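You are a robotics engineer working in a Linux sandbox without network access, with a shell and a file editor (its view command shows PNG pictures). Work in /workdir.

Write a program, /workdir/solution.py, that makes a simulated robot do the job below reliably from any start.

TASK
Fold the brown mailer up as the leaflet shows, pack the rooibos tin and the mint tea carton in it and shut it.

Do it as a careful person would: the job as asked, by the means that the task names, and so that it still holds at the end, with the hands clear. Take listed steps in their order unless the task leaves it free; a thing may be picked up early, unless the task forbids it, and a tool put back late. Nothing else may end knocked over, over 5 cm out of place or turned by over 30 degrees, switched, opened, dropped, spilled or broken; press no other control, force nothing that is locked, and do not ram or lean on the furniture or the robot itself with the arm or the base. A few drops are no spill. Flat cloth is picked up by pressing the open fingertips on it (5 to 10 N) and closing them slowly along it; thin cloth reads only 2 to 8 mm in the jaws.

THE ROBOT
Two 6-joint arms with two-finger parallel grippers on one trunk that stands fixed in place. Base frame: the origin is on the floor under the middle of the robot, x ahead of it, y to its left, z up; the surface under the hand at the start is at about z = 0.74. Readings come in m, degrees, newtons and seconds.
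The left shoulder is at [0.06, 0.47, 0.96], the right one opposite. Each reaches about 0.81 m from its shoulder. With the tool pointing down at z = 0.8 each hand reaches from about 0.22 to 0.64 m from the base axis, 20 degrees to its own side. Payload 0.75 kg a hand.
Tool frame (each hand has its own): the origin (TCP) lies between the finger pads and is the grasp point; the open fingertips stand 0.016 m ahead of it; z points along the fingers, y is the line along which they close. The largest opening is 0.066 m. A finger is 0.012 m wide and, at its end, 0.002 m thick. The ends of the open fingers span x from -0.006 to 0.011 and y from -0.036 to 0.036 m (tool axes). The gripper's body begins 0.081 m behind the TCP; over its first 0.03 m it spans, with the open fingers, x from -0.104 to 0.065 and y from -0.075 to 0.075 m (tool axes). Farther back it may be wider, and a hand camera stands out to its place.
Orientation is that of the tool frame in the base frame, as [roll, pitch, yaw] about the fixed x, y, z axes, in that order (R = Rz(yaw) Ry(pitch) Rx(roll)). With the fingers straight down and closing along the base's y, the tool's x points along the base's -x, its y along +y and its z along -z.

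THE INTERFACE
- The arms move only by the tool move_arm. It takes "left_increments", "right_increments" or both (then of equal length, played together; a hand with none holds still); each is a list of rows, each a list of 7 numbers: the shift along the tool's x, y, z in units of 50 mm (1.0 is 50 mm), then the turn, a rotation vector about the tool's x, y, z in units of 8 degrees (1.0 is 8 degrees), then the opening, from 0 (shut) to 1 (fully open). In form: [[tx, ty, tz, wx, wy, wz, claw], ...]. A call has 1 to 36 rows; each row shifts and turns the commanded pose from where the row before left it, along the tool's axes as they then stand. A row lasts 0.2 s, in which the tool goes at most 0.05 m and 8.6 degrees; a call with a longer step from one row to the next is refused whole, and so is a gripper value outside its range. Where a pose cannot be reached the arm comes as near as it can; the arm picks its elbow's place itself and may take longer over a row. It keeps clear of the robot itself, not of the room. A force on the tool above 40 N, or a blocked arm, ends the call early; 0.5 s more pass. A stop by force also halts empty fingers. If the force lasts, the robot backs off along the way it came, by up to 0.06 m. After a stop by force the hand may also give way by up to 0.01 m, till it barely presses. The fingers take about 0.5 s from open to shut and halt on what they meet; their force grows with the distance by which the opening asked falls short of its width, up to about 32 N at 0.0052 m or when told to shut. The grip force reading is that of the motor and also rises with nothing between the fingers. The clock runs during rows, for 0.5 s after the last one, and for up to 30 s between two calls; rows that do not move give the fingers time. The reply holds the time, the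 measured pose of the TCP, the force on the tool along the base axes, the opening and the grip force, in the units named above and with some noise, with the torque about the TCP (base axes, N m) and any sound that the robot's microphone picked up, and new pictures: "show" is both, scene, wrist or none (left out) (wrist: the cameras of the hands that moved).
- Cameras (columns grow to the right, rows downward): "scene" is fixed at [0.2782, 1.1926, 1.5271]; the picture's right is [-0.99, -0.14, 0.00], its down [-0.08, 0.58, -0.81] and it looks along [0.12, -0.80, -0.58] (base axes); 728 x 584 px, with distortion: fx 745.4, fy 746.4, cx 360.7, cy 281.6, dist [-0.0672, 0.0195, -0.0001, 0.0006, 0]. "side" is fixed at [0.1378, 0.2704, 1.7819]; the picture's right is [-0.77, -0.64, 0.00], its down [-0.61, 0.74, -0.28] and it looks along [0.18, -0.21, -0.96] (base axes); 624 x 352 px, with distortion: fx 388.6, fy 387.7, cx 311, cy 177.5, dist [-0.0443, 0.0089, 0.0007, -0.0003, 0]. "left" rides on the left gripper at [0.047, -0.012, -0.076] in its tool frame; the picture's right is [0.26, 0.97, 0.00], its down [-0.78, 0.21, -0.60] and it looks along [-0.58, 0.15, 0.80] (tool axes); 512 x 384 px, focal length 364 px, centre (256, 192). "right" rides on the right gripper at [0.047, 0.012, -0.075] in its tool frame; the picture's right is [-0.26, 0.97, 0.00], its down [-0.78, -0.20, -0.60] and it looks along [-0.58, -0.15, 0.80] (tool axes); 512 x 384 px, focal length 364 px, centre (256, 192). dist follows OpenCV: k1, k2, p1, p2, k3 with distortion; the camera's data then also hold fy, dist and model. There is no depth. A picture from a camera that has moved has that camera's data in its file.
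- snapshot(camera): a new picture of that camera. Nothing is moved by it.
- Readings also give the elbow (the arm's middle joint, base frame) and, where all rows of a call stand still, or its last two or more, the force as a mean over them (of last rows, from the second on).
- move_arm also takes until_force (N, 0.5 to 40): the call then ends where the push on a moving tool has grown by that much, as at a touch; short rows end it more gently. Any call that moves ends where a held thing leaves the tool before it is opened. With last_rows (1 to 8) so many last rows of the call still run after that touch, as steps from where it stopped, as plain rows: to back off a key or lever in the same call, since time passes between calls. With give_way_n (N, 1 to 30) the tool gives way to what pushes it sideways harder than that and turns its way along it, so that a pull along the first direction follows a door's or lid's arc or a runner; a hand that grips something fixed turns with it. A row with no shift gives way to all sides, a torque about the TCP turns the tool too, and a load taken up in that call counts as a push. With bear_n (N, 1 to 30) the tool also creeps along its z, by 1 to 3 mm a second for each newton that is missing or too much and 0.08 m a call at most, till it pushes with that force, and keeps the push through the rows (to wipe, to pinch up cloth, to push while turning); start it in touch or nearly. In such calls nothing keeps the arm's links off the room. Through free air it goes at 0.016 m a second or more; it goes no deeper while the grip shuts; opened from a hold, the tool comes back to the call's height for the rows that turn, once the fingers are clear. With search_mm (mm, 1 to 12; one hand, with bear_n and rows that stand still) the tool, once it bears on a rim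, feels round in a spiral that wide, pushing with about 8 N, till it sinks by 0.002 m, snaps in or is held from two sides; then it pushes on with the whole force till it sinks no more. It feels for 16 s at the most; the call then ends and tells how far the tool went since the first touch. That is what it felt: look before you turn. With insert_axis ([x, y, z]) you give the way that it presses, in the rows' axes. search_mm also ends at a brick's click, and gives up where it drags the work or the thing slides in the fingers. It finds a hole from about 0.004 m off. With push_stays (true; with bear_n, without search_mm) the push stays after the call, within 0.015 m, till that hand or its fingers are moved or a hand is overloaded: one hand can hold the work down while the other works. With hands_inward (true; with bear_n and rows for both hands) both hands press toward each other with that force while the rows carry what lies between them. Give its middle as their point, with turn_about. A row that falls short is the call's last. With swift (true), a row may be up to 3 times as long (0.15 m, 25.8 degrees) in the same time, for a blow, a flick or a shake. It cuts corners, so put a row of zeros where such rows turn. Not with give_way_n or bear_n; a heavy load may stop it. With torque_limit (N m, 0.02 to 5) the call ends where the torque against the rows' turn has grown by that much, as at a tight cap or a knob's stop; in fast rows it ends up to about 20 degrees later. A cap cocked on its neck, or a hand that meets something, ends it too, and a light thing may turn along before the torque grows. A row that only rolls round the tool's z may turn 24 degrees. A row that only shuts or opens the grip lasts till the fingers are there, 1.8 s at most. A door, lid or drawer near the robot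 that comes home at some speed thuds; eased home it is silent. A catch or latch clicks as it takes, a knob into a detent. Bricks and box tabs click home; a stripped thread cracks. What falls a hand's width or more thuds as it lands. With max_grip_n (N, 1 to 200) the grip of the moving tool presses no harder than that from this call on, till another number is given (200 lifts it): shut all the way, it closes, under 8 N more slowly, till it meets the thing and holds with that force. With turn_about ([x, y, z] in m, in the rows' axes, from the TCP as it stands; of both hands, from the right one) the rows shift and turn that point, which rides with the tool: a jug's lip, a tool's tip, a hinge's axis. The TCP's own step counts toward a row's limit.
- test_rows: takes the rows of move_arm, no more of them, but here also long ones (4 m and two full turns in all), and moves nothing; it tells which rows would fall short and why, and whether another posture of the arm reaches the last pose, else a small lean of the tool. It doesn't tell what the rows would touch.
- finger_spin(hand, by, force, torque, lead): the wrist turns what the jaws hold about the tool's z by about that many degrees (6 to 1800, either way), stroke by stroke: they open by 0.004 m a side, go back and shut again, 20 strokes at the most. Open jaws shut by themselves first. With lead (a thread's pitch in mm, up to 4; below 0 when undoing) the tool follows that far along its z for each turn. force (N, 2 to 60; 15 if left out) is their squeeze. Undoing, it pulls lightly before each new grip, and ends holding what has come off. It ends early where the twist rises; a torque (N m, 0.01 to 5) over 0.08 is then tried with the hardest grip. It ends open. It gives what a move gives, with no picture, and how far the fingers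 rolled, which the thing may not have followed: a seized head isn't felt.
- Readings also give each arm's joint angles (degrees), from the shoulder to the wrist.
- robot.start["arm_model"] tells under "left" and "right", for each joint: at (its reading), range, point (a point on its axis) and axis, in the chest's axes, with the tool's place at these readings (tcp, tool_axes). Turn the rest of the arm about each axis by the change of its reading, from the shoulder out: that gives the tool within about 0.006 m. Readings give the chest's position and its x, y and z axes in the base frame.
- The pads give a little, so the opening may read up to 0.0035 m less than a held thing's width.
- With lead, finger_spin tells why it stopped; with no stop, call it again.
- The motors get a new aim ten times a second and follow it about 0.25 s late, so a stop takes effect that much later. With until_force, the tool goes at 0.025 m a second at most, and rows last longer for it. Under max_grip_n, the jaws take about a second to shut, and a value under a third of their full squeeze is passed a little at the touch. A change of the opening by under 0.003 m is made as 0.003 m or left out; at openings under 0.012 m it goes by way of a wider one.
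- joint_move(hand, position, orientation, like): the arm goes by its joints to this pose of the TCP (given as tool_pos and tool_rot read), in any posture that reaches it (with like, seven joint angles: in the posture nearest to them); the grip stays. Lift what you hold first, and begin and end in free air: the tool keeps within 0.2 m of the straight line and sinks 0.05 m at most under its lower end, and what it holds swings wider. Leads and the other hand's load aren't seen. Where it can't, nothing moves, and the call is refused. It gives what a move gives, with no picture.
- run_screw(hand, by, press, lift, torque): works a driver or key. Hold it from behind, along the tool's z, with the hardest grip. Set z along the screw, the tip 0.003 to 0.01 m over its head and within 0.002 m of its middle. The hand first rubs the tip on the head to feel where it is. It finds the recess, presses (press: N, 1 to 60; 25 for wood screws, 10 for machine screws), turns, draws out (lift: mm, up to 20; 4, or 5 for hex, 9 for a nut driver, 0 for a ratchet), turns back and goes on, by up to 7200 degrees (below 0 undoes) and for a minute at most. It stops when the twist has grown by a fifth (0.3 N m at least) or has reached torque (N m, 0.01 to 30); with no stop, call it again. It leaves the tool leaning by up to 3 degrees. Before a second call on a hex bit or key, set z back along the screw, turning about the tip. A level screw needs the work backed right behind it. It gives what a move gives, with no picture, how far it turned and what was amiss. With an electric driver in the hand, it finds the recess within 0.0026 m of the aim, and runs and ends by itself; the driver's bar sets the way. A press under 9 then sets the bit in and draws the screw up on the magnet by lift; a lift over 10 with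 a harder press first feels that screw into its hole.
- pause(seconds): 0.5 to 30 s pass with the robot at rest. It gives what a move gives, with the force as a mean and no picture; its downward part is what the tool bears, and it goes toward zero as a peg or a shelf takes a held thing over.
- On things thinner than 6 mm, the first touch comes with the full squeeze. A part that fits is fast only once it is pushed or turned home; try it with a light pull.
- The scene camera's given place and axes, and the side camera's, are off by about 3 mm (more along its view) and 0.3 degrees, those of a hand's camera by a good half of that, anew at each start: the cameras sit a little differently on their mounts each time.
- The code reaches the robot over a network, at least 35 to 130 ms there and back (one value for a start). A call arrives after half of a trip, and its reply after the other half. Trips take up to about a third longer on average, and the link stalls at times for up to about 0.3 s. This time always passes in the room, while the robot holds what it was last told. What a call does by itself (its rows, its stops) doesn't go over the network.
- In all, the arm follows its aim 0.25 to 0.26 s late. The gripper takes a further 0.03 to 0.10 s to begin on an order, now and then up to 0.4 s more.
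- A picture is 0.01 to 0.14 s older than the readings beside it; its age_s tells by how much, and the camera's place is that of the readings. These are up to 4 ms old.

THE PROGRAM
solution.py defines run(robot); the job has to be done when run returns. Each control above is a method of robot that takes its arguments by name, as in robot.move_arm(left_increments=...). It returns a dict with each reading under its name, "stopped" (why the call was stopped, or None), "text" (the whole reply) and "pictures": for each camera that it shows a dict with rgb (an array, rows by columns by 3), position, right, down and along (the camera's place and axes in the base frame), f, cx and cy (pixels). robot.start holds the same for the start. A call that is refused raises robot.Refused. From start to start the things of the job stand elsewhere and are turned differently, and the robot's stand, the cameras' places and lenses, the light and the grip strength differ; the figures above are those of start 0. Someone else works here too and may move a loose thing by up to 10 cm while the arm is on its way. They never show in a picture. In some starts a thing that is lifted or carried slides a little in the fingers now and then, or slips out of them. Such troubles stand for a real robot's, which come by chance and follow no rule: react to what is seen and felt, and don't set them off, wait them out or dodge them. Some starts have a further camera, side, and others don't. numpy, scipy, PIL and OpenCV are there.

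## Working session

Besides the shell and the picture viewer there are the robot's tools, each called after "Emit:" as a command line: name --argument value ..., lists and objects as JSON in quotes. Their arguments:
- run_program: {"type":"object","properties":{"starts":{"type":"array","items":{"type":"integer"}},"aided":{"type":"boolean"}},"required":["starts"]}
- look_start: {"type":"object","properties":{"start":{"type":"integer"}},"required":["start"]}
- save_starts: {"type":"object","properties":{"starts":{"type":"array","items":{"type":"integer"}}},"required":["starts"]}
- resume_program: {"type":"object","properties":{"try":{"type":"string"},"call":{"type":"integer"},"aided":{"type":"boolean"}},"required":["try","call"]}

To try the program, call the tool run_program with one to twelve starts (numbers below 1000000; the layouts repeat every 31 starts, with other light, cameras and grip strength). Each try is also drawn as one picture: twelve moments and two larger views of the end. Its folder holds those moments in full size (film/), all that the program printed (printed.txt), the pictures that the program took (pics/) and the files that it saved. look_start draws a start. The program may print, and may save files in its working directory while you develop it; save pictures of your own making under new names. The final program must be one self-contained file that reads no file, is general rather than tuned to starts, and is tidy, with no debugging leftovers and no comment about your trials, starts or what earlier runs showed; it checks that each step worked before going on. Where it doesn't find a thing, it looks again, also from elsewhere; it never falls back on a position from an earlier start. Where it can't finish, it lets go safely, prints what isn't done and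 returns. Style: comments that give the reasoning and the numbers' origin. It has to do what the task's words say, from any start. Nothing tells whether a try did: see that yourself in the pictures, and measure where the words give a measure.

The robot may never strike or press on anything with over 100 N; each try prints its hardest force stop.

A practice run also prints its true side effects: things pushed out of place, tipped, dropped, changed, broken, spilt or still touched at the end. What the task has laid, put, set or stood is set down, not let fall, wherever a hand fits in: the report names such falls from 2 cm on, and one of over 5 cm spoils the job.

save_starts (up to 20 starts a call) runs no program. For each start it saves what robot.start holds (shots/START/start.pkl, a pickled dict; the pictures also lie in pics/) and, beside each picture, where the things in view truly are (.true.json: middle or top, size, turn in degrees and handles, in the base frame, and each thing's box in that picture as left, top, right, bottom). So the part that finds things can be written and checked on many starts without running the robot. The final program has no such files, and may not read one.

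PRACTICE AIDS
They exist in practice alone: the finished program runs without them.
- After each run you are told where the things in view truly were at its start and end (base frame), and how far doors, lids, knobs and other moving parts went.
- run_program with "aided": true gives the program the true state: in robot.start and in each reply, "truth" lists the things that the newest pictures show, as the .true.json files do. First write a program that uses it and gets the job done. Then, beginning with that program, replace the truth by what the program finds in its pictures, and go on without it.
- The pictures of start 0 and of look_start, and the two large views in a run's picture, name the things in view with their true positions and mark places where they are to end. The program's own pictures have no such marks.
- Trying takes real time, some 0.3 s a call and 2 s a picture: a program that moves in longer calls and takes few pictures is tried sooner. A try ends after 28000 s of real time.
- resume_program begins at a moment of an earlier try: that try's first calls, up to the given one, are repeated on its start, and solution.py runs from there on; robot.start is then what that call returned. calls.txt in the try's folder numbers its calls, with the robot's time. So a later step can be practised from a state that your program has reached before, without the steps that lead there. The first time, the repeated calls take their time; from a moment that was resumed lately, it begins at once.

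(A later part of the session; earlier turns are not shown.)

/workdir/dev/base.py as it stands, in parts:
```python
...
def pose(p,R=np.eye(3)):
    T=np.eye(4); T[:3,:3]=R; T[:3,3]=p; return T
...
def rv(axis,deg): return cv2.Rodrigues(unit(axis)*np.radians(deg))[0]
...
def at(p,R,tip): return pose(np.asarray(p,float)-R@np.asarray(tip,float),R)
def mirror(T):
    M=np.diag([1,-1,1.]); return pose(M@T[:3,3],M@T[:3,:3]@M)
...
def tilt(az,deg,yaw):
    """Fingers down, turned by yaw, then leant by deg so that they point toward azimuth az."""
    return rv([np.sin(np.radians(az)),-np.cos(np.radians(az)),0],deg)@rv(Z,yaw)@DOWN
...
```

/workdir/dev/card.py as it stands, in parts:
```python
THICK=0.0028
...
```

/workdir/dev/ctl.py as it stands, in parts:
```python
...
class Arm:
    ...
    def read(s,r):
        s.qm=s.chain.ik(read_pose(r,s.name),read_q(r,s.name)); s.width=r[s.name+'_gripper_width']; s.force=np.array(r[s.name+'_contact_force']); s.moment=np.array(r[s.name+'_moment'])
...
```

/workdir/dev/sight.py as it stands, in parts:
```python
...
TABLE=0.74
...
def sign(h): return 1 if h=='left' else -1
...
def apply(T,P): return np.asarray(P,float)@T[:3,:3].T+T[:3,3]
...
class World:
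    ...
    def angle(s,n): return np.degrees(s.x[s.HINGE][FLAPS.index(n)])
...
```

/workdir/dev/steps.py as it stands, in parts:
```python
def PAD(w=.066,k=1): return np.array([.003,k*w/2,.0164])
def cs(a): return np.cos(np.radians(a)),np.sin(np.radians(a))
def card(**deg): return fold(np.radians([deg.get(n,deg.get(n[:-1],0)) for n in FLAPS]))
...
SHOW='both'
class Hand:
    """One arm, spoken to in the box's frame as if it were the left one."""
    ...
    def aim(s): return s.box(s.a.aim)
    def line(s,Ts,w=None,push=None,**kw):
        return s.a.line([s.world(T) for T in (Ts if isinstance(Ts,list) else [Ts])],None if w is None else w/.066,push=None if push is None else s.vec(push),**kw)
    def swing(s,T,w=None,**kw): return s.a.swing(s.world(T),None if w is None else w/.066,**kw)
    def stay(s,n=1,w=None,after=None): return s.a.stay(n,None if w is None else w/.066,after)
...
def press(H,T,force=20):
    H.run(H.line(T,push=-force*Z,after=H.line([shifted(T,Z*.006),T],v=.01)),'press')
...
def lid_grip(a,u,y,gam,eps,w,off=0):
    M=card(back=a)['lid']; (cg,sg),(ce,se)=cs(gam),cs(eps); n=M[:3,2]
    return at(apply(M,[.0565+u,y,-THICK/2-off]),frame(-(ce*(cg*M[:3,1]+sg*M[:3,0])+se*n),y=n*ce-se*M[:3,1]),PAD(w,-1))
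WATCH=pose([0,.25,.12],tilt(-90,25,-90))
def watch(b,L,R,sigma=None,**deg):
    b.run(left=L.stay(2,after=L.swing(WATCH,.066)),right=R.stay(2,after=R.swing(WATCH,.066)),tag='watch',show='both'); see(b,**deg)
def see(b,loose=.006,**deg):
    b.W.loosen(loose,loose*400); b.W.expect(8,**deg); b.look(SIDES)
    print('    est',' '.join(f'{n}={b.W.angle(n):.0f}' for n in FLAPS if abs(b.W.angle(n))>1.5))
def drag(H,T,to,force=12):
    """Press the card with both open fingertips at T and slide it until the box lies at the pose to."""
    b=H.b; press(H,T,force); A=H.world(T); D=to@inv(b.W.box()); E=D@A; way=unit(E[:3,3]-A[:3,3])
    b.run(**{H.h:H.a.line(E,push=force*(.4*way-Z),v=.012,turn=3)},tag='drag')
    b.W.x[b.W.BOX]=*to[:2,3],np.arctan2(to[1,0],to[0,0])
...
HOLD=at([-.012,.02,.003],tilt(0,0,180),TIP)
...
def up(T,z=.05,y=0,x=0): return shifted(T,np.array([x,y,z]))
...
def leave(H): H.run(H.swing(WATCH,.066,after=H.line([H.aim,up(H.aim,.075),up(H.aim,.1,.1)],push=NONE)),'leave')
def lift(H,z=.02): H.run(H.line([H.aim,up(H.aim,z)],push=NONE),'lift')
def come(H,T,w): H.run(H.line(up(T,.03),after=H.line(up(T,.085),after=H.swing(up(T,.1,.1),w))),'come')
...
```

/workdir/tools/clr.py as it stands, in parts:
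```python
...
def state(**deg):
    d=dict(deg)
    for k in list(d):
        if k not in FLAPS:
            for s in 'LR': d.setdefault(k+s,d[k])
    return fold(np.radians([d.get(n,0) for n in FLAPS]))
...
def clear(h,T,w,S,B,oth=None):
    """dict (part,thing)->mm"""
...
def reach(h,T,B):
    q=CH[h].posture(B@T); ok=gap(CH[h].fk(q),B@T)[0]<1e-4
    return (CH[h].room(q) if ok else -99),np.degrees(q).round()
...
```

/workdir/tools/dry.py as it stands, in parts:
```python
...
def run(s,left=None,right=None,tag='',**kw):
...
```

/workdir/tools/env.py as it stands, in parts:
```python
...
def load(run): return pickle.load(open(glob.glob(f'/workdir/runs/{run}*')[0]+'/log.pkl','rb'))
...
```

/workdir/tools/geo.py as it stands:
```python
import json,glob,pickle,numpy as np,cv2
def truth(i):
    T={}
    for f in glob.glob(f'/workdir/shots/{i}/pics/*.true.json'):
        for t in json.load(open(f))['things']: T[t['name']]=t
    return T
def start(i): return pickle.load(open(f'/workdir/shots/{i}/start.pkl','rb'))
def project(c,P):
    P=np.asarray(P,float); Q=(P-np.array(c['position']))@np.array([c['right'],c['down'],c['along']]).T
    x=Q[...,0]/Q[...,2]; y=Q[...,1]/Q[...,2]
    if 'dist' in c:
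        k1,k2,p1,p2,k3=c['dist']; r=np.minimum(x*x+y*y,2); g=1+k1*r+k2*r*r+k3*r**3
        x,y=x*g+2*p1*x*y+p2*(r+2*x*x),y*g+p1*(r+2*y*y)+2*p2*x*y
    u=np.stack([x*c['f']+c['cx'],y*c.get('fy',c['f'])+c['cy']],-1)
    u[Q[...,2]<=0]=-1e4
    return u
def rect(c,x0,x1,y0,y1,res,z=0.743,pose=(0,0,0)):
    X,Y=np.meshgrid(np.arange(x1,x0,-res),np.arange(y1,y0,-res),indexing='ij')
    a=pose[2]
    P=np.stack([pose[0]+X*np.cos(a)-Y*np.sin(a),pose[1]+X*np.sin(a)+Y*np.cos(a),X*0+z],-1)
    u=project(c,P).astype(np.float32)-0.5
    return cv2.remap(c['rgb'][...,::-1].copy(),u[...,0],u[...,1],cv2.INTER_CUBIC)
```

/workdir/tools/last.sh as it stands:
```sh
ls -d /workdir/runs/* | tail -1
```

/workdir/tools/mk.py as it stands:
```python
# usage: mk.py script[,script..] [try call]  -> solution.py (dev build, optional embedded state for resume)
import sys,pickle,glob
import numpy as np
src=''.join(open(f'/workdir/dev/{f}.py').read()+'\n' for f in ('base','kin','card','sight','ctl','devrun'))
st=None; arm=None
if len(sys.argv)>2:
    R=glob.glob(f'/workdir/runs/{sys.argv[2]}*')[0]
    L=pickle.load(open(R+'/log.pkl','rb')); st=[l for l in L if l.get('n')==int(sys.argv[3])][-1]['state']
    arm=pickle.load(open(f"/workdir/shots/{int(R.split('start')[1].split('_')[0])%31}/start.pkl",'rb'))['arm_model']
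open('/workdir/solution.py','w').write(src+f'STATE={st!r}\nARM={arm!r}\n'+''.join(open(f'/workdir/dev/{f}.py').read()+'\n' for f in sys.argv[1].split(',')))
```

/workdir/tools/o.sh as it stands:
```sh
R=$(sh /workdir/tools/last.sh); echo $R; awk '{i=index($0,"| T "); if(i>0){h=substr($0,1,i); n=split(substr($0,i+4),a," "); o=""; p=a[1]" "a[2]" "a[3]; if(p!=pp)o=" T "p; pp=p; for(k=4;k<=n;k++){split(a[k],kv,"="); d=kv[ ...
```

View /workdir/tmp/v.png

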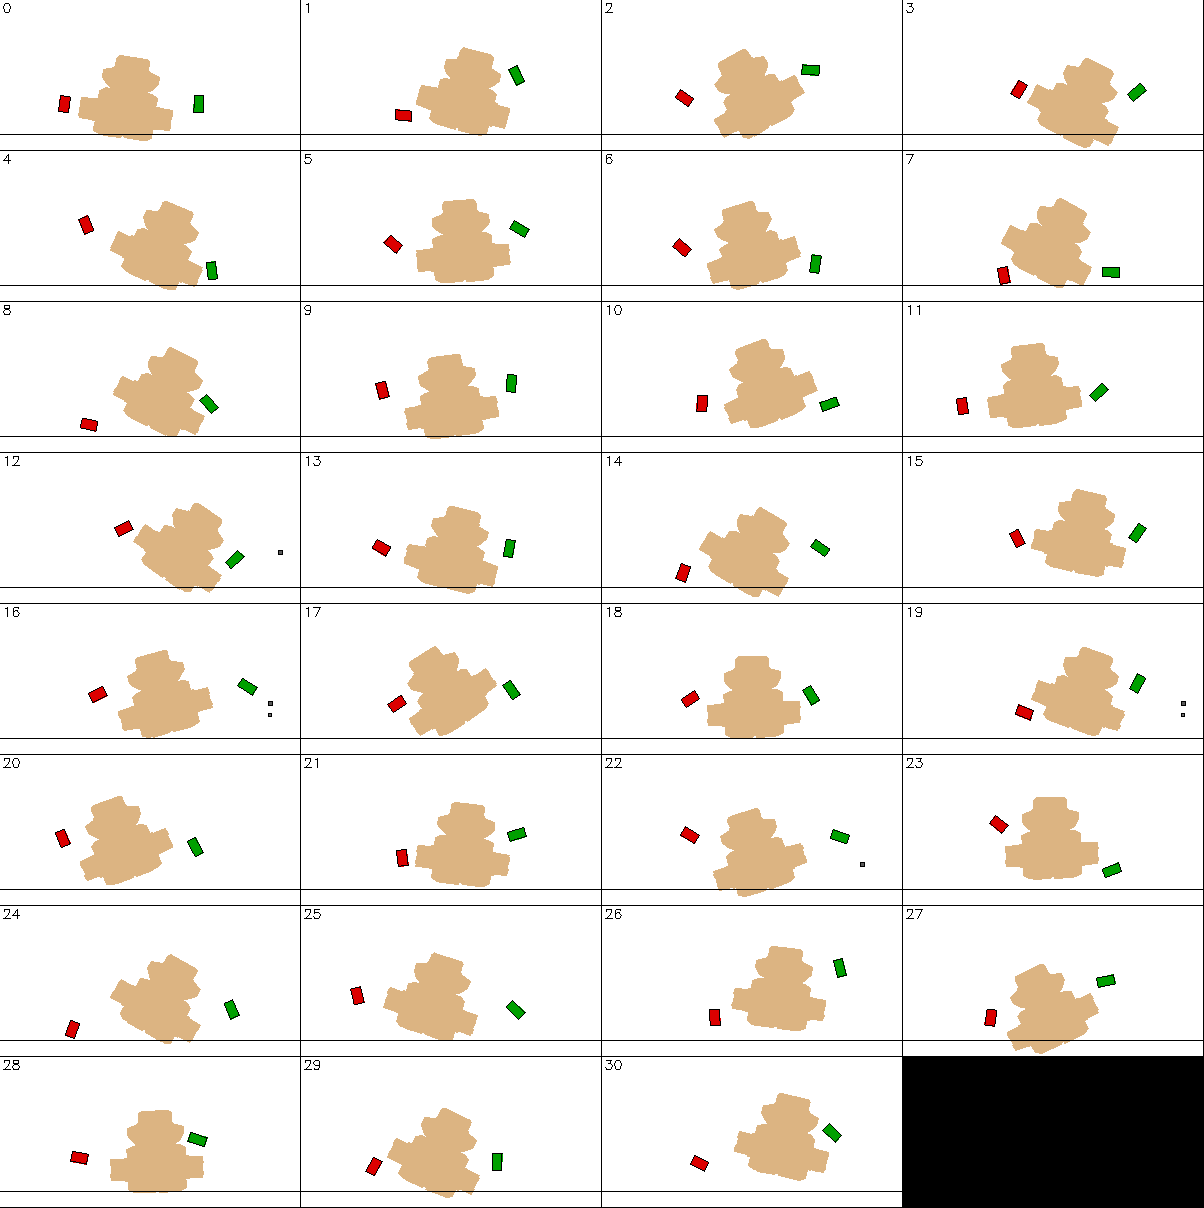

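```bash
cd /workdir
cat > tmp/c10.py <<'E'
exec(open('/workdir/tools/env.py').read()); exec(open('/workdir/tools/clr.py').read()); exec(open('/workdir/dev/steps.py').read())
import itertools
B=pose([.445,0,TABLE]); Hd=mirror(at([.034,.042,.003],tilt(0,20,180),TIP))
def shelf(a,lean,az,side,yaw,y=.07,r=.048,w=.066):
    R=rv(Z,-az)@rv(X,-side)@tilt(0,lean,yaw); M=card(front=a)['front']
    return at(apply(M,[-.0565-r,y,-THICK/2]),R,PAD(w,-np.sign(R[0,1])))
for a,leans in ((8,(50,56)),(60,(45,55)),(100,(35,50)),(150,(25,35,50))):
    S=state(front=a,back=86); res=[]
    for lean,az,side,yaw,w in itertools.product(leans,(0,15,30),(0,20),(90,-90),(.066,)):
        if a<30 and side: continue
        T=shelf(a,lean,az,side,yaw,w=w); r,q=reach('left',T,B)
        c=clear('left',T,w,S,B,(Hd,.066)); c={k:v for k,v in c.items() if not(k[0][0]=='f' and k[1] in('front','table'))}; k=min(c,key=c.get)
        res.append((round(c[k]),k,lean,az,side,yaw,round(r),q.astype(int).tolist()))
    print(a)
    for x in sorted([x for x in res if x[6]>5],reverse=True)[:7]: print('  ',x)
E
python3 tmp/c10.py
```

```text
8
   (15, ('f-', 'fearL'), 56, 0, 0, -90, 27, [73, 43, 102, -81, 54, 46])
   (15, ('f-', 'fearL'), 50, 0, 0, -90, 29, [71, 41, 101, -74, 49, 39])
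   (13, ('f+', 'fearL'), 50, 0, 0, 90, 30, [71, 40, 103, -75, 48, -140])
   (12, ('f+', 'fearL'), 56, 0, 0, 90, 28, [73, 42, 103, -82, 53, -132])
   (10, ('f-', 'fearL'), 56, 15, 0, -90, 31, [71, 39, 112, -101, 44, 54])
   (10, ('f-', 'fearL'), 50, 15, 0, -90, 33, [69, 37, 110, -93, 38, 45])
   (7, ('f+', 'fearL'), 56, 15, 0, 90, 32, [70, 38, 113, -102, 44, -125])
60
   (18, ('f-', 'fearL'), 55, 0, 0, -90, 32, [70, 38, 101, -78, 52, 38])
   (17, ('f-', 'fearL'), 55, 0, 20, -90, 36, [68, 34, 113, -100, 44, 74])
   (17, ('f+', 'fearL'), 55, 0, 0, 90, 33, [70, 37, 103, -79, 52, -141])
   (16, ('f+', 'other'), 45, 0, 0, -90, 34, [67, 36, 98, -64, 46, 24])
   (16, ('f+', 'fearL'), 55, 0, 20, 90, 36, [67, 34, 114, -101, 44, -104])
   (14, ('f-', 'fearL'), 45, 0, 20, -90, 40, [63, 30, 112, -93, 31, 63])
   (14, ('f+', 'fearL'), 45, 0, 0, 90, 20, [66, 35, 100, -65, 45, -155])
100
   (19, ('f+', 'fearL'), 50, 0, 0, 90, 23, [64, 37, 98, -72, 46, -152])
   (18, ('f-', 'fearL'), 50, 0, 20, -90, 37, [61, 33, 110, -97, 35, 65])
   (18, ('f+', 'fearL'), 50, 0, 20, 90, 38, [61, 32, 111, -99, 35, -113])
   (16, ('f-', 'other'), 50, 15, 0, 90, 26, [61, 33, 106, -88, 34, -149])
   (16, ('f+', 'fearL'), 35, 0, 20, 90, 27, [54, 30, 107, -68, 19, -148])
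   (16, ('dummy', 'other'), 35, 0, 20, -90, 40, [55, 30, 105, -66, 20, 30])
   (15, ('f-', 'fearL'), 50, 15, 20, -90, 40, [56, 30, 115, -126, 24, 79])
150
   (16, ('f+', 'fearL'), 50, 0, 20, 90, 32, [57, 38, 106, -104, 32, -111])
   (15, ('f-', 'fearL'), 35, 15, 20, -90, 35, [47, 35, 101, -45, 5, -9])
   (14, ('f-', 'fearL'), 50, 15, 20, -90, 34, [52, 36, 109, -133, 23, 84])
   (13, ('f-', 'other'), 50, 15, 0, 90, 27, [57, 38, 101, -91, 31, -148])
   (13, ('cam', 'other'), 35, 0, 20, 90, 25, [50, 36, 101, -69, 16, -150])
   (12, ('f+', 'fearL'), 50, 15, 20, 90, 34, [51, 36, 110, -136, 23, -94])
   (12, ('dummy', 'other'), 35, 0, 20, -90, 34, [51, 36, 100, -66, 17, 27])
```

```bash
cd /workdir && cat > dev/e33.py <<'E'
def shelf(a,r=.048):
    R=rv(X,-np.interp(a,[40,100],[0,20]))@tilt(0,np.interp(a,[20,100],[54,50]),90)
    return at(apply(card(front=a)['front'],[-.0565-r,.07,-THICK/2]),R,PAD(.066,-np.sign(R[0,1])))
def front_wall(L,R):
    b=L.b; Hd=at([.034,.042,.003],tilt(0,20,180),TIP); a=b.W.angle('back')
    G=lambda a,w=THICK:lid_grip(a,.084,.079,25,0,w); T=up(shelf(6),0,0,-.03)
    b.run(**{R.h:R.line(G(a,.04),v=.015,after=R.swing(G(a,.04)@pose([0,0,-.08]),.04)),L.h:L.line(T,after=L.swing(up(T,.06,.03,.01),.066))},tag='stations',show=SHOW)
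    rows=None
    for w in (.03,.02,.012): rows=R.line(G(a,w),w,after=rows)
    R.run(R.stay(2,after=R.line(G(a),0,after=rows)),'grasp')
    b.run(**{R.h:R.stay(1,after=R.line([G(a-k) for k in (3,6,10)])),L.h:L.stay(1)},tag='tip',show=SHOW)
    L.run(L.line(shelf(6),v=.008),'under')
    R.run(R.stay(2,.04,after=R.line([G(a-7),G(a-4)])),'down')
    R.run(R.line(R.aim@pose([0,0,-.08])),'out')
    come(R,Hd,.066); press(R,Hd,22)
    def F(a): c,s=cs(a); N=.42*np.radians(max(.45*a,15))/.048; return N*np.array([s,0,c])+np.interp(a,[70,125,150],[0,.7,.5])*N*np.array([c,0,-s])
    for A in ((14,22,30,36,44,52),(60,68,76,84,92),(100,108,116,124),(130,136,142,146,150)): L.run(L.line([shelf(a) for a in A],push=[F(a) for a in A]),f'a{A[-1]}')
    for _ in range(3): L.run(L.stay(30),'wait')
    A=(140,128,116,104,92,80); L.run(L.line([shelf(a) for a in A],push=[F(a)*max(0,a-90)/62 for a in A]),'back')
    L.run(L.line([up(L.aim,.02,0,-.015),up(L.aim,.08,.04,-.015)]),'up'); lift(R,.075)
    watch(b,L,R,front=86,back=None)
def job(b):
    L,R=Hand(b,'left'),Hand(b,'right')
    come(R,HOLD,.066); drag(R,HOLD,pose([.445,0,TABLE]),15); leave(R); see(b,back=None)
    front_wall(L,R)
E
python3 tools/mk.py steps,e33 044 32 && python3 tools/dry.py 044 32
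```

```text
come r 24 q 61 40 83 2 58 -113 |q5| 40 jump 6 wingR 9
press r 7 q 61 43 83 2 54 -113 |q5| 54 jump 1 base 2
drag r 12 q 50 63 43 2 74 -127 |q5| 55 jump 5 lid* 0
leave r 28 q 19 21 104 34 50 -88 |q5| 50 jump 10 base 2
    est back=89 lid=-3 wingL=4
   CLOSE stations: left stand 3
stations l 34 q 76 41 106 -77 54 -134 |q5| 36 jump 4 front 16
stations r 35 q 24 46 89 90 56 54 |q5| 50 jump 5 lid 0
   CLOSE grasp: left stand 3
grasp r 6 q 23 48 84 88 57 57 |q5| 56 jump 1 lid 0
   CLOSE tip: left stand 3
tip l 1 q 76 41 106 -77 54 -134 |q5| 54 jump 0 front 16
tip r 4 q 21 53 75 82 62 72 |q5| 59 jump 6 wingR 0
under l 4 q 72 41 104 -79 52 -136 |q5| 52 jump 1 front 1
down r 4 q 22 50 81 85 59 63 |q5| 59 jump 5 wingR 0
out r 4 q 14 42 88 80 65 62 |q5| 61 jump 2 wingR 15
come r 51 q 51 52 61 -17 55 -117 |q5| 49 jump 6 wingR 0
press r 9 q 51 55 61 -18 52 -116 |q5| 52 jump 1 lid* 0
a52 l 6 q 69 35 106 -79 48 -138 |q5| 48 jump 3 front 1
a92 l 5 q 62 32 111 -94 37 -120 |q5| 37 jump 5 front 30
a124 l 4 q 58 34 109 -100 33 -115 |q5| 33 jump 5 base 28
a150 l 5 q 56 37 106 -103 32 -113 |q5| 32 jump 1 base 12
wait l 30 q 56 37 106 -103 32 -113 |q5| 32 jump 0 base 12
wait l 30 q 56 37 106 -103 32 -113 |q5| 32 jump 0 base 12
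wait l 30 q 56 37 106 -103 32 -113 |q5| 32 jump 0 base 12
back l 6 q 64 32 109 -88 40 -127 |q5| 33 jump 7 base 19
up l 4 q 63 16 118 -79 40 -139 |q5| 40 jump 4 front 55
lift r 8 q 51 48 60 -16 60 -119 |q5| 52 jump 3 lid* 0
watch l 31 q 19 21 105 32 50 -92 |q5| 40 jump 4 wingL* 69
watch r 19 q 19 21 104 34 50 -88 |q5| 50 jump 3 lid* 0
    est front=86 back=89 lid=-3 wingL=4
```

```bash
cd /workdir && sed -i 's/Hd=at(\[.034,.042,.003\],tilt(0,20,180),TIP); a=/Hd=at([.0355,.042,.003],tilt(0,18.5,180),TIP); a=/; s/T=up(shelf(6),0,0,-.03)/T=up(shelf(6),0,0,-.026)/; s/pose(\[.445,0,TABLE\])/pose([.45,0,TABLE])/; s/R.run(R.line(R.aim@pose(\[0,0,-.08\])),.out.)/R.run(R.swing(WATCH,.066,after=R.line(R.aim@pose([0,0,-.09]))),"out")/' dev/e33.py && python3 tools/mk.py steps,e33 044 32 && python3 tools/dry.py 044 32 | sed -n 6,18p
```

```text
stations l 34 q 75 41 105 -78 53 -135 |q5| 36 jump 4 front 12
stations r 35 q 23 46 88 89 56 54 |q5| 51 jump 5 lid 0
grasp r 6 q 23 49 83 87 57 58 |q5| 57 jump 1 lid 0
tip l 1 q 75 41 105 -78 53 -135 |q5| 53 jump 0 front 12
tip r 4 q 21 53 73 81 63 73 |q5| 59 jump 6 wingR 0
under l 4 q 71 42 103 -79 51 -137 |q5| 51 jump 1 front 1
down r 4 q 22 50 79 84 59 64 |q5| 59 jump 5 wingR 0
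out r 34 q 18 22 103 34 51 -88 |q5| 51 jump 5 wingR 9
come r 25 q 50 54 58 -15 58 -120 |q5| 51 jump 7 lid* 1
press r 9 q 50 57 58 -15 55 -119 |q5| 55 jump 1 lid* 0
a52 l 6 q 68 36 105 -79 47 -139 |q5| 47 jump 3 front 1
a92 l 5 q 61 32 110 -94 36 -120 |q5| 36 jump 5 front 30
a124 l 4 q 57 34 108 -100 33 -115 |q5| 33 jump 5 base 28
```

Emit:
resume_program --try "044_start18" --call 32 --aided true

```text
start 18: the program ran to its end; ended at 198 s after 23 calls; force stops 0; side effects: none; picture: runs/073_start18/film.png
truly, at the start (base frame, m): brown mailer middle [0.304, -0.007, 0.741], turned -88.0 degrees; rooibos tin middle [0.378, 0.31, 0.749], turned -57.0 degrees; brown mailer inside top [0.308, -0.006, 0.743], turned -88.0 degrees; mint tea carton middle [0.396, -0.294, 0.749], turned 32.0 degrees; brown mailer right back ear middle [0.396, -0.123, 0.741], turned to 0.0 degrees (shut 90.0, open 0.0); brown mailer right wall top middle [0.311, -0.171, 0.741], turned to 0.0 degrees (shut 90.0, open 0.0); brown mailer right inner wall middle [0.312, -0.206, 0.741], turned to 0.0 degrees (shut 90.0, open 0.0); brown mailer right outer wall middle [0.31, -0.137, 0.741], turned to -0.0 degrees (shut 90.0, open 0.0); brown mailer right lid wing middle [0.483, -0.11, 0.741], turned to 0.0 degrees (shut 90.0, open 0.0); brown mailer right front ear middle [0.223, -0.13, 0.741], turned to -0.0 degrees (shut 90.0, open 0.0); brown mailer left inner wall middle [0.296, 0.192, 0.741], turned to 0.0 degrees (shut 90.0, open 0.0); brown mailer back wall middle [0.392, -0.003, 0.741], turned to -0.0 degrees (shut 90.0, open 0.0); brown mailer left wall top middle [0.298, 0.158, 0.741], turned to 0.0 degrees (shut 90.0, open 0.0); brown mailer left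 back ear middle [0.386, 0.117, 0.741], turned to 0.0 degrees (shut 90.0, open 0.0); brown mailer left outer wall middle [0.299, 0.123, 0.741], turned to -0.0 degrees (shut 90.0, open 0.0); brown mailer lid middle [0.479, 0.0, 0.741], turned to -0.0 degrees (shut 90.0, open 0.0)
truly, at the end (base frame, m): brown mailer middle [0.458, 0.004, 0.741], turned -93.0 degrees; rooibos tin middle [0.378, 0.31, 0.749], turned -57.0 degrees; brown mailer inside top [0.462, 0.004, 0.743], turned -93.0 degrees; mint tea carton middle [0.396, -0.294, 0.749], turned 32.0 degrees; brown mailer left inner wall middle [0.468, 0.203, 0.742], turned to 0.0 degrees (shut 90.0, open 0.0); brown mailer right inner wall middle [0.448, -0.195, 0.742], turned to -0.1 degrees (shut 90.0, open 0.0); brown mailer left wall top middle [0.466, 0.168, 0.742], turned to 0.0 degrees (shut 90.0, open 0.0); brown mailer right wall top middle [0.449, -0.161, 0.742], turned to 0.1 degrees (shut 90.0, open 0.0); brown mailer right lid wing middle [0.536, -0.111, 0.857], turned to -0.4 degrees (shut 90.0, open 0.0); brown mailer left lid wing middle [0.546, 0.11, 0.857], turned to 2.8 degrees (shut 90.0, open 0.0); brown mailer left outer wall middle [0.465, 0.134, 0.742], turned to 0.1 degrees (shut 90.0, open 0.0); brown mailer right outer wall middle [0.451, -0.126, 0.742], turned to 0.4 degrees (shut 90.0, open 0.0); brown mailer right back ear middle [0.522, -0.119, 0.769], turned to -16.7 degrees (shut 90.0, open 0.0); brown mailer left back ear middle [0.534, 0.119, 0.769], turned to -16.6 degrees (shut 90.0, open 0.0); brown mailer left front ear middle [0.378, 0.128, 0.742], turned to 0.8 degrees (shut 90.0, open 0.0); brown mailer right front ear middle [0.365, -0.112, 0.742], turned to 0.4 degrees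 (shut 90.0, open 0.0)
truly, parts that move: brown mailer right back ear turns from 90 (shut) to 0 (open) degrees: 0 at the start, -16.8 to 0 on the way, -16.7 at the end; brown mailer right wall top turns from 90 (shut) to 0 (open) degrees: 0 at the start, 0 to 0.1 on the way, 0.1 at the end; brown mailer right inner wall turns from 90 (shut) to 0 (open) degrees: 0 at the start, -0.1 to 0 on the way, -0.1 at the end; brown mailer right outer wall turns from 90 (shut) to 0 (open) degrees: -0 at the start, -0 to 0.5 on the way, 0.4 at the end; brown mailer right lid wing turns from 90 (shut) to 0 (open) degrees: 0 at the start, -0.4 to 0.2 on the way, -0.4 at the end; brown mailer right front ear turns from 90 (shut) to 0 (open) degrees: -0 at the start, -0 to 0.5 on the way, 0.4 at the end; brown mailer left inner wall turns from 90 (shut) to 0 (open) degrees: 0 at the start, 0 to 0 on the way, 0 at the end; brown mailer back wall turns from 90 (shut) to 0 (open) degrees: -0 at the start, -0 to 88.8 on the way, 76.6 at the end
```

```bash
cd /workdir; sh tools/o.sh 40 200
```

```text
/workdir/runs/073_start18
#33 come r -13 -21 51 e 2 -1 2 F 1 1 4 w66 | T 305 -15 -3 back=89 bearL=-17 bearR=-17
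#34 press r -14 -22 19 e 1 -2 0 F -2 -2 19 w66 |
#35 drag r 131 4 18 e 1 1 -1 F -18 -12 21 w66 | 
#36 leave r 1 -249 120 e 1 1 0 F 11 4 -3 w66 | T 451 4 -2 wingL=3
    look [(251, 334)] [450.7   0.7  -1.7]
    est back=82 lid=-3 wingL=4
#37 stations l -120 73 41 e 4 0 0 F -2 7 5 w66 | #37 stations r 52 -94 92 e 1 1 1 F -10 -5 5 w40 | back=81
#38 grasp r 70 -93 92 e 2 2 3 F -11 -4 5 w2 | T 454 5 -3 lid=2
#39 tip l -122 73 41 e 2 0 0 F 2 -8 -6 w66 | #39 tip r 85 -93 88 e 1 2 3 F -13 -3 5 w2 | T 454 5 -2 TILT2 back=74
#40 under l -95 73 41 e 3 0 0 F -2 7 5 w66 | T 459 4 -3
#41 down r 75 -95 87 e 1 0 -1 F 13 4 -8 w40 | T 458 4 -3 back=77
#42 out r 1 -249 120 e 1 1 0 F 11 3 -4 w66 |
#43 come r 28 -42 50 e 0 0 2 F 2 1 4 w66 |
#44 press r 28 -44 18 e 0 -2 1 F 10 13 23 w66 |
#45 a52 l -73 77 80 e 7 1 6 F 3 -8 -6 w66 |
#46 a92 l -38 89 85 e 9 5 3 F 4 -7 -5 w66 |
#47 a124 l -21 92 60 e 1 7 -14 F -5 6 4 w66 |
#48 a150 l -13 90 38 e -6 5 -21 F -6 5 5 w66 |
#49 wait l -13 90 38 e -6 5 -21 F -2 4 3 w66 |
#50 wait l -12 89 38 e -5 4 -21 F -2 2 4 w66 |
#51 wait l -12 89 38 e -5 4 -22 F -2 1 4 w66 |
#52 back l -56 82 82 e 2 0 0 F -2 7 2 w66 |
#53 up l -72 121 162 e 1 -1 -1 F 4 -6 -4 w66 |
#54 lift r 31 -42 94 e 3 0 1 F 0 1 -5 w66 |
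#55 watch l 2 249 119 e 2 -1 -1 F -4 1 2 w66 | #55 watch r 0 -249 120 e 0 1 0 F 10 3 -3 w66 |
    look [(189, 374), (176, 353)] [457.1   2.   -3.1]
    est front=76 back=78 lid=-3 wingL=4
```

```bash
cd /workdir && sed -i 's/R.line(\[G(a-k) for k in (3,6,10)\])/R.line([G(k) for k in np.linspace(a,63,6)[1:]])/; s/R.line(\[G(a-7),G(a-4)\]))/R.line([G(k) for k in (66,69,72,76,80)]))/' dev/e33.py && python3 - <<'E'
s=open('/workdir/dev/e33.py').read()
s=s.replace("    come(R,HOLD,.066); drag(R,HOLD,pose([.45,0,TABLE]),15); leave(R); see(b,back=None)\n","")
open('/workdir/dev/e33.py','w').write(s)
E
python3 tools/mk.py steps,e33 073 36 && python3 tools/dry.py 073 36 | sed -n 1,8p
```

```text
stations l 34 q 74 40 107 -81 51 -133 |q5| 36 jump 4 front 12
stations r 36 q 23 48 84 87 59 65 |q5| 51 jump 5 wingR 0
grasp r 6 q 22 51 79 84 60 68 |q5| 59 jump 1 wingR 0
tip l 1 q 74 40 107 -81 51 -133 |q5| 51 jump 0 front 12
tip r 6 q 19 62 58 78 71 95 |q5| 62 jump 6 wingR 0
under l 4 q 71 41 105 -82 50 -135 |q5| 50 jump 1 front 1
down r 7 q 21 52 77 83 61 71 |q5| 61 jump 6 lid 0
out r 34 q 19 21 105 34 49 -87 |q5| 49 jump 6 wingR 10
```

Emit:
resume_program --try "073_start18" --call 36 --aided true

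```text
start 18: the program ran to its end; ended at 166 s after 12 calls; force stops 1, the hardest at 40 N; side effects: mailer is still touched; mailer front is still touched; picture: runs/074_start18/film.png
truly, at the start (base frame, m): brown mailer middle [0.304, -0.007, 0.741], turned -88.0 degrees; rooibos tin middle [0.378, 0.31, 0.749], turned -57.0 degrees; brown mailer inside top [0.308, -0.006, 0.743], turned -88.0 degrees; mint tea carton middle [0.396, -0.294, 0.749], turned 32.0 degrees; brown mailer right back ear middle [0.396, -0.123, 0.741], turned to 0.0 degrees (shut 90.0, open 0.0); brown mailer right wall top middle [0.311, -0.171, 0.741], turned to 0.0 degrees (shut 90.0, open 0.0); brown mailer right inner wall middle [0.312, -0.206, 0.741], turned to 0.0 degrees (shut 90.0, open 0.0); brown mailer right outer wall middle [0.31, -0.137, 0.741], turned to -0.0 degrees (shut 90.0, open 0.0); brown mailer right lid wing middle [0.483, -0.11, 0.741], turned to 0.0 degrees (shut 90.0, open 0.0); brown mailer right front ear middle [0.223, -0.13, 0.741], turned to -0.0 degrees (shut 90.0, open 0.0); brown mailer left inner wall middle [0.296, 0.192, 0.741], turned to 0.0 degrees (shut 90.0, open 0.0); brown mailer back wall middle [0.392, -0.003, 0.741], turned to -0.0 degrees (shut 90.0, open 0.0); brown mailer left wall top middle [0.298, 0.158, 0.741], turned to 0.0 degrees (shut 90.0, open 0.0); brown mailer left back ear middle [0.386, 0.117, 0.741], turned to 0.0 degrees (shut 90.0, open 0.0); brown mailer left outer wall middle [0.299, 0.123, 0.741], turned to -0.0 degrees (shut 90.0, open 0.0); brown mailer lid middle [0.479, 0.0, 0.741], turned to -0.0 degrees (shut 90.0, open 0.0)
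truly, at the end (base frame, m): brown mailer middle [0.459, 0.001, 0.741], turned -93.0 degrees; brown mailer inside top [0.463, 0.001, 0.743], turned -93.0 degrees; mint tea carton middle [0.396, -0.294, 0.749], turned 32.0 degrees; brown mailer left front ear middle [0.429, 0.122, 0.765], turned to -10.7 degrees (shut 90.0, open 0.0); brown mailer back wall middle [0.52, -0.002, 0.773], turned to 81.7 degrees (shut 90.0, open 0.0); brown mailer front wall middle [0.427, 0.003, 0.762], turned to 139.4 degrees (shut 90.0, open 0.0); brown mailer left outer wall middle [0.466, 0.131, 0.742], turned to 0.4 degrees (shut 90.0, open 0.0); brown mailer right back ear middle [0.519, -0.122, 0.771], turned to -12.5 degrees (shut 90.0, open 0.0); brown mailer right outer wall middle [0.452, -0.129, 0.742], turned to 0.2 degrees (shut 90.0, open 0.0); brown mailer right front ear middle [0.416, -0.116, 0.765], turned to -10.7 degrees (shut 90.0, open 0.0); brown mailer left wall top middle [0.468, 0.166, 0.742], turned to -0.0 degrees (shut 90.0, open 0.0); brown mailer left back ear middle [0.532, 0.117, 0.77], turned to -14.1 degrees (shut 90.0, open 0.0); brown mailer left lid wing middle [0.538, 0.107, 0.859], turned to 2.9 degrees (shut 90.0, open 0.0); brown mailer lid middle [0.533, -0.003, 0.858], turned to -0.2 degrees (shut 90.0, open 0.0); brown mailer right wall top middle [0.451, -0.164, 0.742], turned to 0.0 degrees (shut 90.0, open 0.0); brown mailer left inner wall middle [0.47, 0.2, 0.742], turned to 0.0 degrees (shut 90.0, open 0.0)
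truly, parts that move: brown mailer right back ear turns from 90 (shut) to 0 (open) degrees: 0 at the start, -16.8 to 0 on the way, -12.5 at the end; brown mailer right wall top turns from 90 (shut) to 0 (open) degrees: 0 at the start, 0 to 0.1 on the way, 0 at the end; brown mailer right inner wall turns from 90 (shut) to 0 (open) degrees: 0 at the start, -0.1 to 0 on the way, -0.1 at the end; brown mailer right outer wall turns from 90 (shut) to 0 (open) degrees: -0 at the start, -0 to 1 on the way, 0.2 at the end; brown mailer right lid wing turns from 90 (shut) to 0 (open) degrees: 0 at the start, -0.1 to 0.3 on the way, -0.1 at the end; brown mailer right front ear turns from 90 (shut) to 0 (open) degrees: -0 at the start, -10.9 to 0.1 on the way, -10.7 at the end; brown mailer left inner wall turns from 90 (shut) to 0 (open) degrees: 0 at the start, 0 to 0 on the way, 0 at the end; brown mailer back wall turns from 90 (shut) to 0 (open) degrees: -0 at the start, -0 to 88.8 on the way, 81.7 at the end
```

```bash
cd /workdir; sh tools/o.sh 40 200
```

```text
/workdir/runs/074_start18
#37 stations l -121 73 42 e 4 0 0 F -1 7 4 w66 | #37 stations r 51 -94 93 e 1 2 1 F -9 -4 4 w40 | T 451 4 -2 back=81 bearR=-17
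#38 grasp r 70 -94 92 e 2 1 3 F -12 -4 6 w2 | T 453 5 -2 lid=2
#39 tip l -121 73 42 e 3 0 1 F 2 -7 -7 w66 | #39 tip r 99 -94 84 e 3 1 4 F -14 -4 5 w2 | T 457 4 -2 TILT9 back=74 bearR=-13
#40 under l -95 73 41 e 3 0 0 F -5 7 5 w66 | T 458 4 -2 TILT9
#41 down r 73 -95 88 e 1 0 -1 F 12 4 -8 w40 | T 457 4 -2 TILT4 back=82
#42 out r 0 -250 120 e 0 0 0 F 11 3 -4 w66 | T 458 4 -2 TILT4 bearL=-14
#43 come r 27 -42 50 e 0 0 2 F 2 2 4 w66 | TILT4
#44 press r 25 -43 18 e -2 -1 1 F 1 0 20 w66 | T 457 3 -2 front=11
#45 a52 l -79 75 72 e 1 -1 -2 F 0 -10 -11 w66 | front=46
#46 a92 l -44 84 83 e 4 1 0 F 0 -7 -6 w66 | T 457 3 -3 front=89 wingL=3
#47 a124 l -24 88 63 e -2 3 -12 F -9 6 7 w66 | front=121
#48 a150 l -13 86 57 e -6 1 -3 F 2 -1 2 w65 stopped in row 5 (right hand): the force on the tool passed |   ODD {'stops so far': '1, the hardest at 40 N', 'stopped in row 5 (right hand)': 'the force o
T 459 1 -3 back=82 bearL=-14 bearR=-12 fearL=-11 fearR=-11 front=140 wingL=3
EXC Failed('stopped: stopped in row 5 (right hand): the force on the tool passed its limit at 40 N (the readings are from after the stop); the commanded pose is now the measured one') ['job:708', 'fro
```

```bash
cd /workdir
python3 - <<'E'
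import pickle,glob
L=pickle.load(open(glob.glob('/workdir/runs/065*/log.pkl')[0],'rb'))
print([(l['n'],l['tag'],list(l['r']['pictures'])and 'P') for l in L][:30])
for run in ('064','065','066'):
    L=pickle.load(open(glob.glob(f'/workdir/runs/{run}*/log.pkl')[0],'rb'))
    print([(l['n'],l['tag'],round(l['r']['left_gripper_width']*1e3,1),round(l['r']['right_gripper_width']*1e3,1)) for l in L if l['tag'] in('pinch','grasp','up0','up8','up14','home')])
print(L[-1]['r'].keys()); print({k:v for k,v in L[-1]['r']['pictures']['left'].items() if k!='rgb'})
E
python3 tools/pics.py 167:l,170:l,171:l,172:l,177:r,180:r,181:r,182:r 4 .55 065
```

```text
[(163, 'come', 'P'), (164, 'press', 'P'), (165, 'drag', []), (166, 'leave', 'P'), (167, 'above', []), (168, 'above', 'P'), (169, 'down', []), (170, 'grip', []), (171, 'raise', 'P'), (172, 'carry', []), (173, 'carry', 'P'), (174, 'lower', 'P'), (175, 'open', 'P'), (176, 'out', 'P'), (177, 'leave', 'P'), (178, 'above', 'P'), (179, 'down', []), (180, 'grip', []), (181, 'raise', 'P'), (182, 'carry', 'P'), (183, 'lower', 'P'), (184, 'open', 'P'), (185, 'out', 'P'), (186, 'come', 'P'), (187, 'press', 'P'), (188, 'level', []), (189, 'straddle', 'P'), (190, 'grasp', 'P'), (191, 't40', 'P'), (192, 't80', 'P')]
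[(69, 'pinch', 4.8, 65.5), (75, 'pinch', 4.4, 65.6), (88, 'pinch', 65.5, 3.4), (94, 'pinch', 65.5, 3.7), (119, 'pinch', 0.0, 17.7), (120, 'up0', 0.0, 17.5), (121, 'up8', 0.0, 14.1), (122, 'up14', 0.0, 8.5), (127, 'home', 0.0, 12.2), (152, 'pinch', 18.4, 0.0), (153, 'up0', 18.4, 0.0), (154, 'up8', 18.2, 0.0), (155, 'up14', 9.5, 0.0), (159, 'home', 10.9, 0.0)]
[(190, 'grasp', 1.9, 66.0), (200, 'pinch', 4.1, 66.0)]
[(209, 'pinch', 65.6, 4.8), (223, 'home', 64.9, 0.0)]
dict_keys(['stopped', 'text', 'clock', 'left_tool_pos', 'left_tool_rot', 'left_contact_force', 'left_moment', 'left_gripper_width', 'left_grasp_force', 'left_joint angles', 'left_elbow', 'right_tool_pos', 'right_tool_rot', 'right_contact_force', 'right_moment', 'right_gripper_width', 'right_grasp_force', 'right_joint angles', 'right_elbow', "right joints allow a turn about the tool's z of", 'chest position', 'chest axes', 'truth', 'pictures'])Traceback (most recent call last):
  File "<stdin>", line 7, in <module>
KeyError: 'left'
Traceback (most recent call last):
  File "/workdir/tools/pics.py", line 6, in <module>
    n,c=it.split(':'); l=L[int(n)]; p=l['r']['pictures'][dict(l='left',r='right',s='scene',d='side')[c]]; im=p['rgb'][...,::-1]
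                                      ~~~~~~~~~~~~~~~~~~^^^^^^^^^^^^^^^^^^^^^^^^^^^^^^^^^^^^^^^^^^^^^^^^
KeyError: 'left'
```

View /workdir/tmp/v.png

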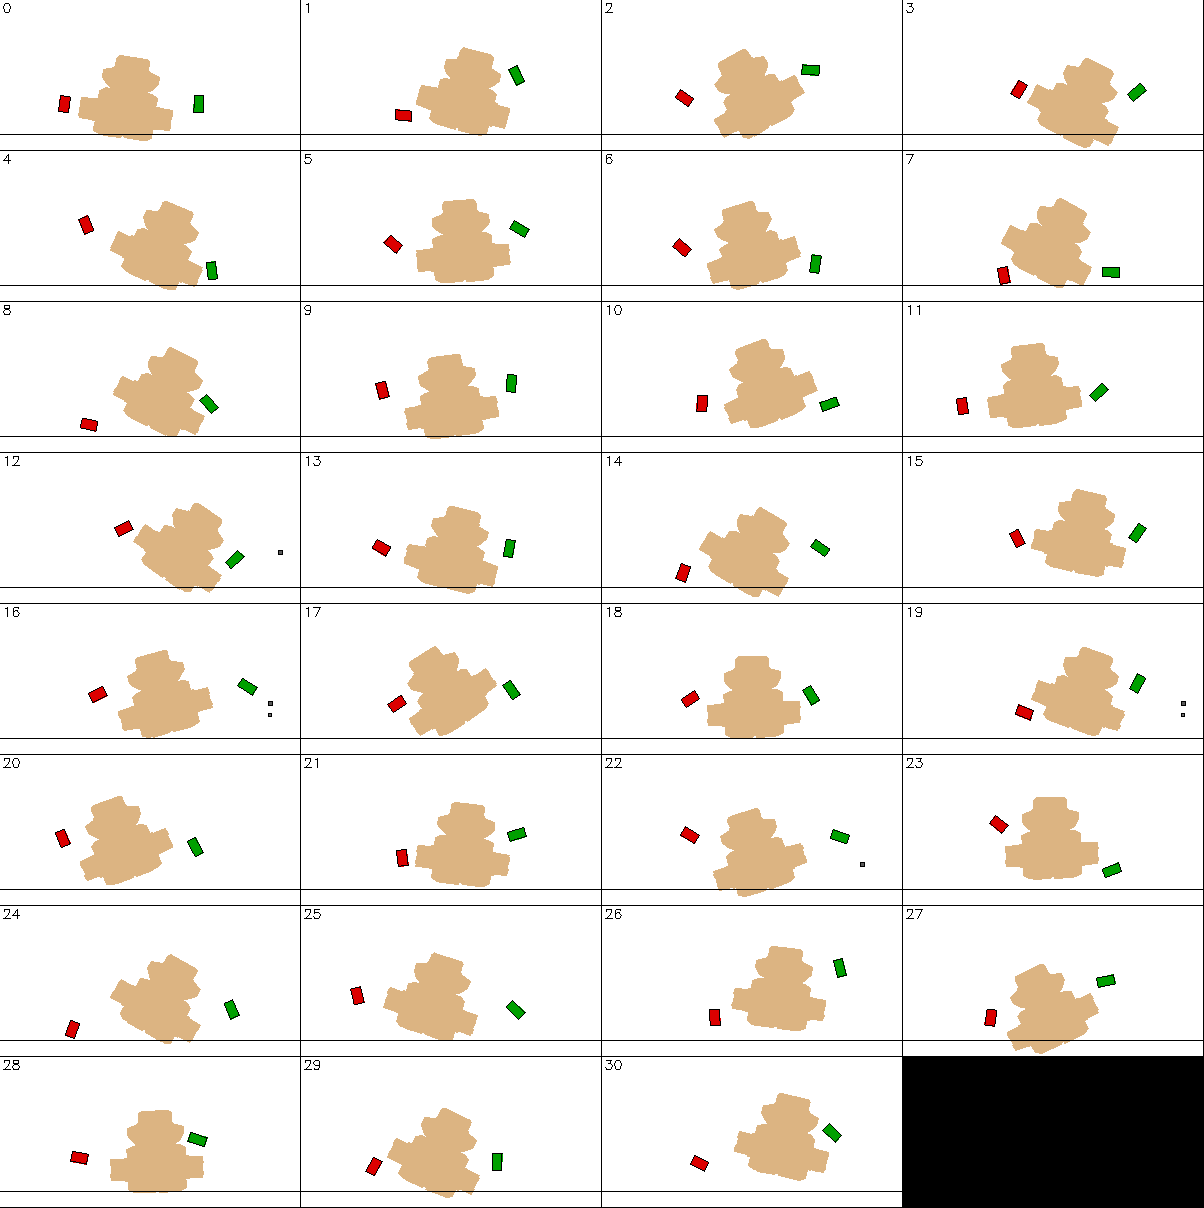

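```bash
cd /workdir && python3 tools/pics.py 168:l,171:l,173:l,176:l,177:l,178:r,182:r,185:r 4 .55 065 && python3 - <<'E'
import pickle,glob
L=pickle.load(open(glob.glob('/workdir/runs/065*/log.pkl')[0],'rb'))
print({k:v for k,v in L[5]['r']['pictures']['left'].items() if k!='rgb'})
print([(l['n'],l['r']['left_gripper_width'],l['r']['right_gripper_width'],l['r']['left_grasp_force'],l['r']['right_grasp_force']) for l in L if l['tag'] in ('grip','raise','carry','lower')])
E
```

```text
{'position': array([0.402 , 0.2965, 0.8813]), 'right': array([-0.6872, -0.7236,  0.064 ]), 'down': array([-0.6389,  0.6441,  0.4207]), 'along': array([-0.3456,  0.2482, -0.9049]), 'f': 364.4, 'cx': 256.0, 'cy': 192.0, 'age_s': 0.064}
[(170, 0.0495, 0.066, 12.7, 0.0), (171, 0.0495, 0.066, 13.0, 0.1), (172, 0.0495, 0.066, 12.8, 0.0), (173, 0.0495, 0.066, 13.3, 0.1), (174, 0.0495, 0.066, 13.0, 0.1), (180, 0.057, 0.0445, 0.1, 15.5), (181, 0.057, 0.0445, 0.0, 15.6), (182, 0.057, 0.0445, 0.1, 15.2), (183, 0.057, 0.0445, 0.0, 15.3)]
```

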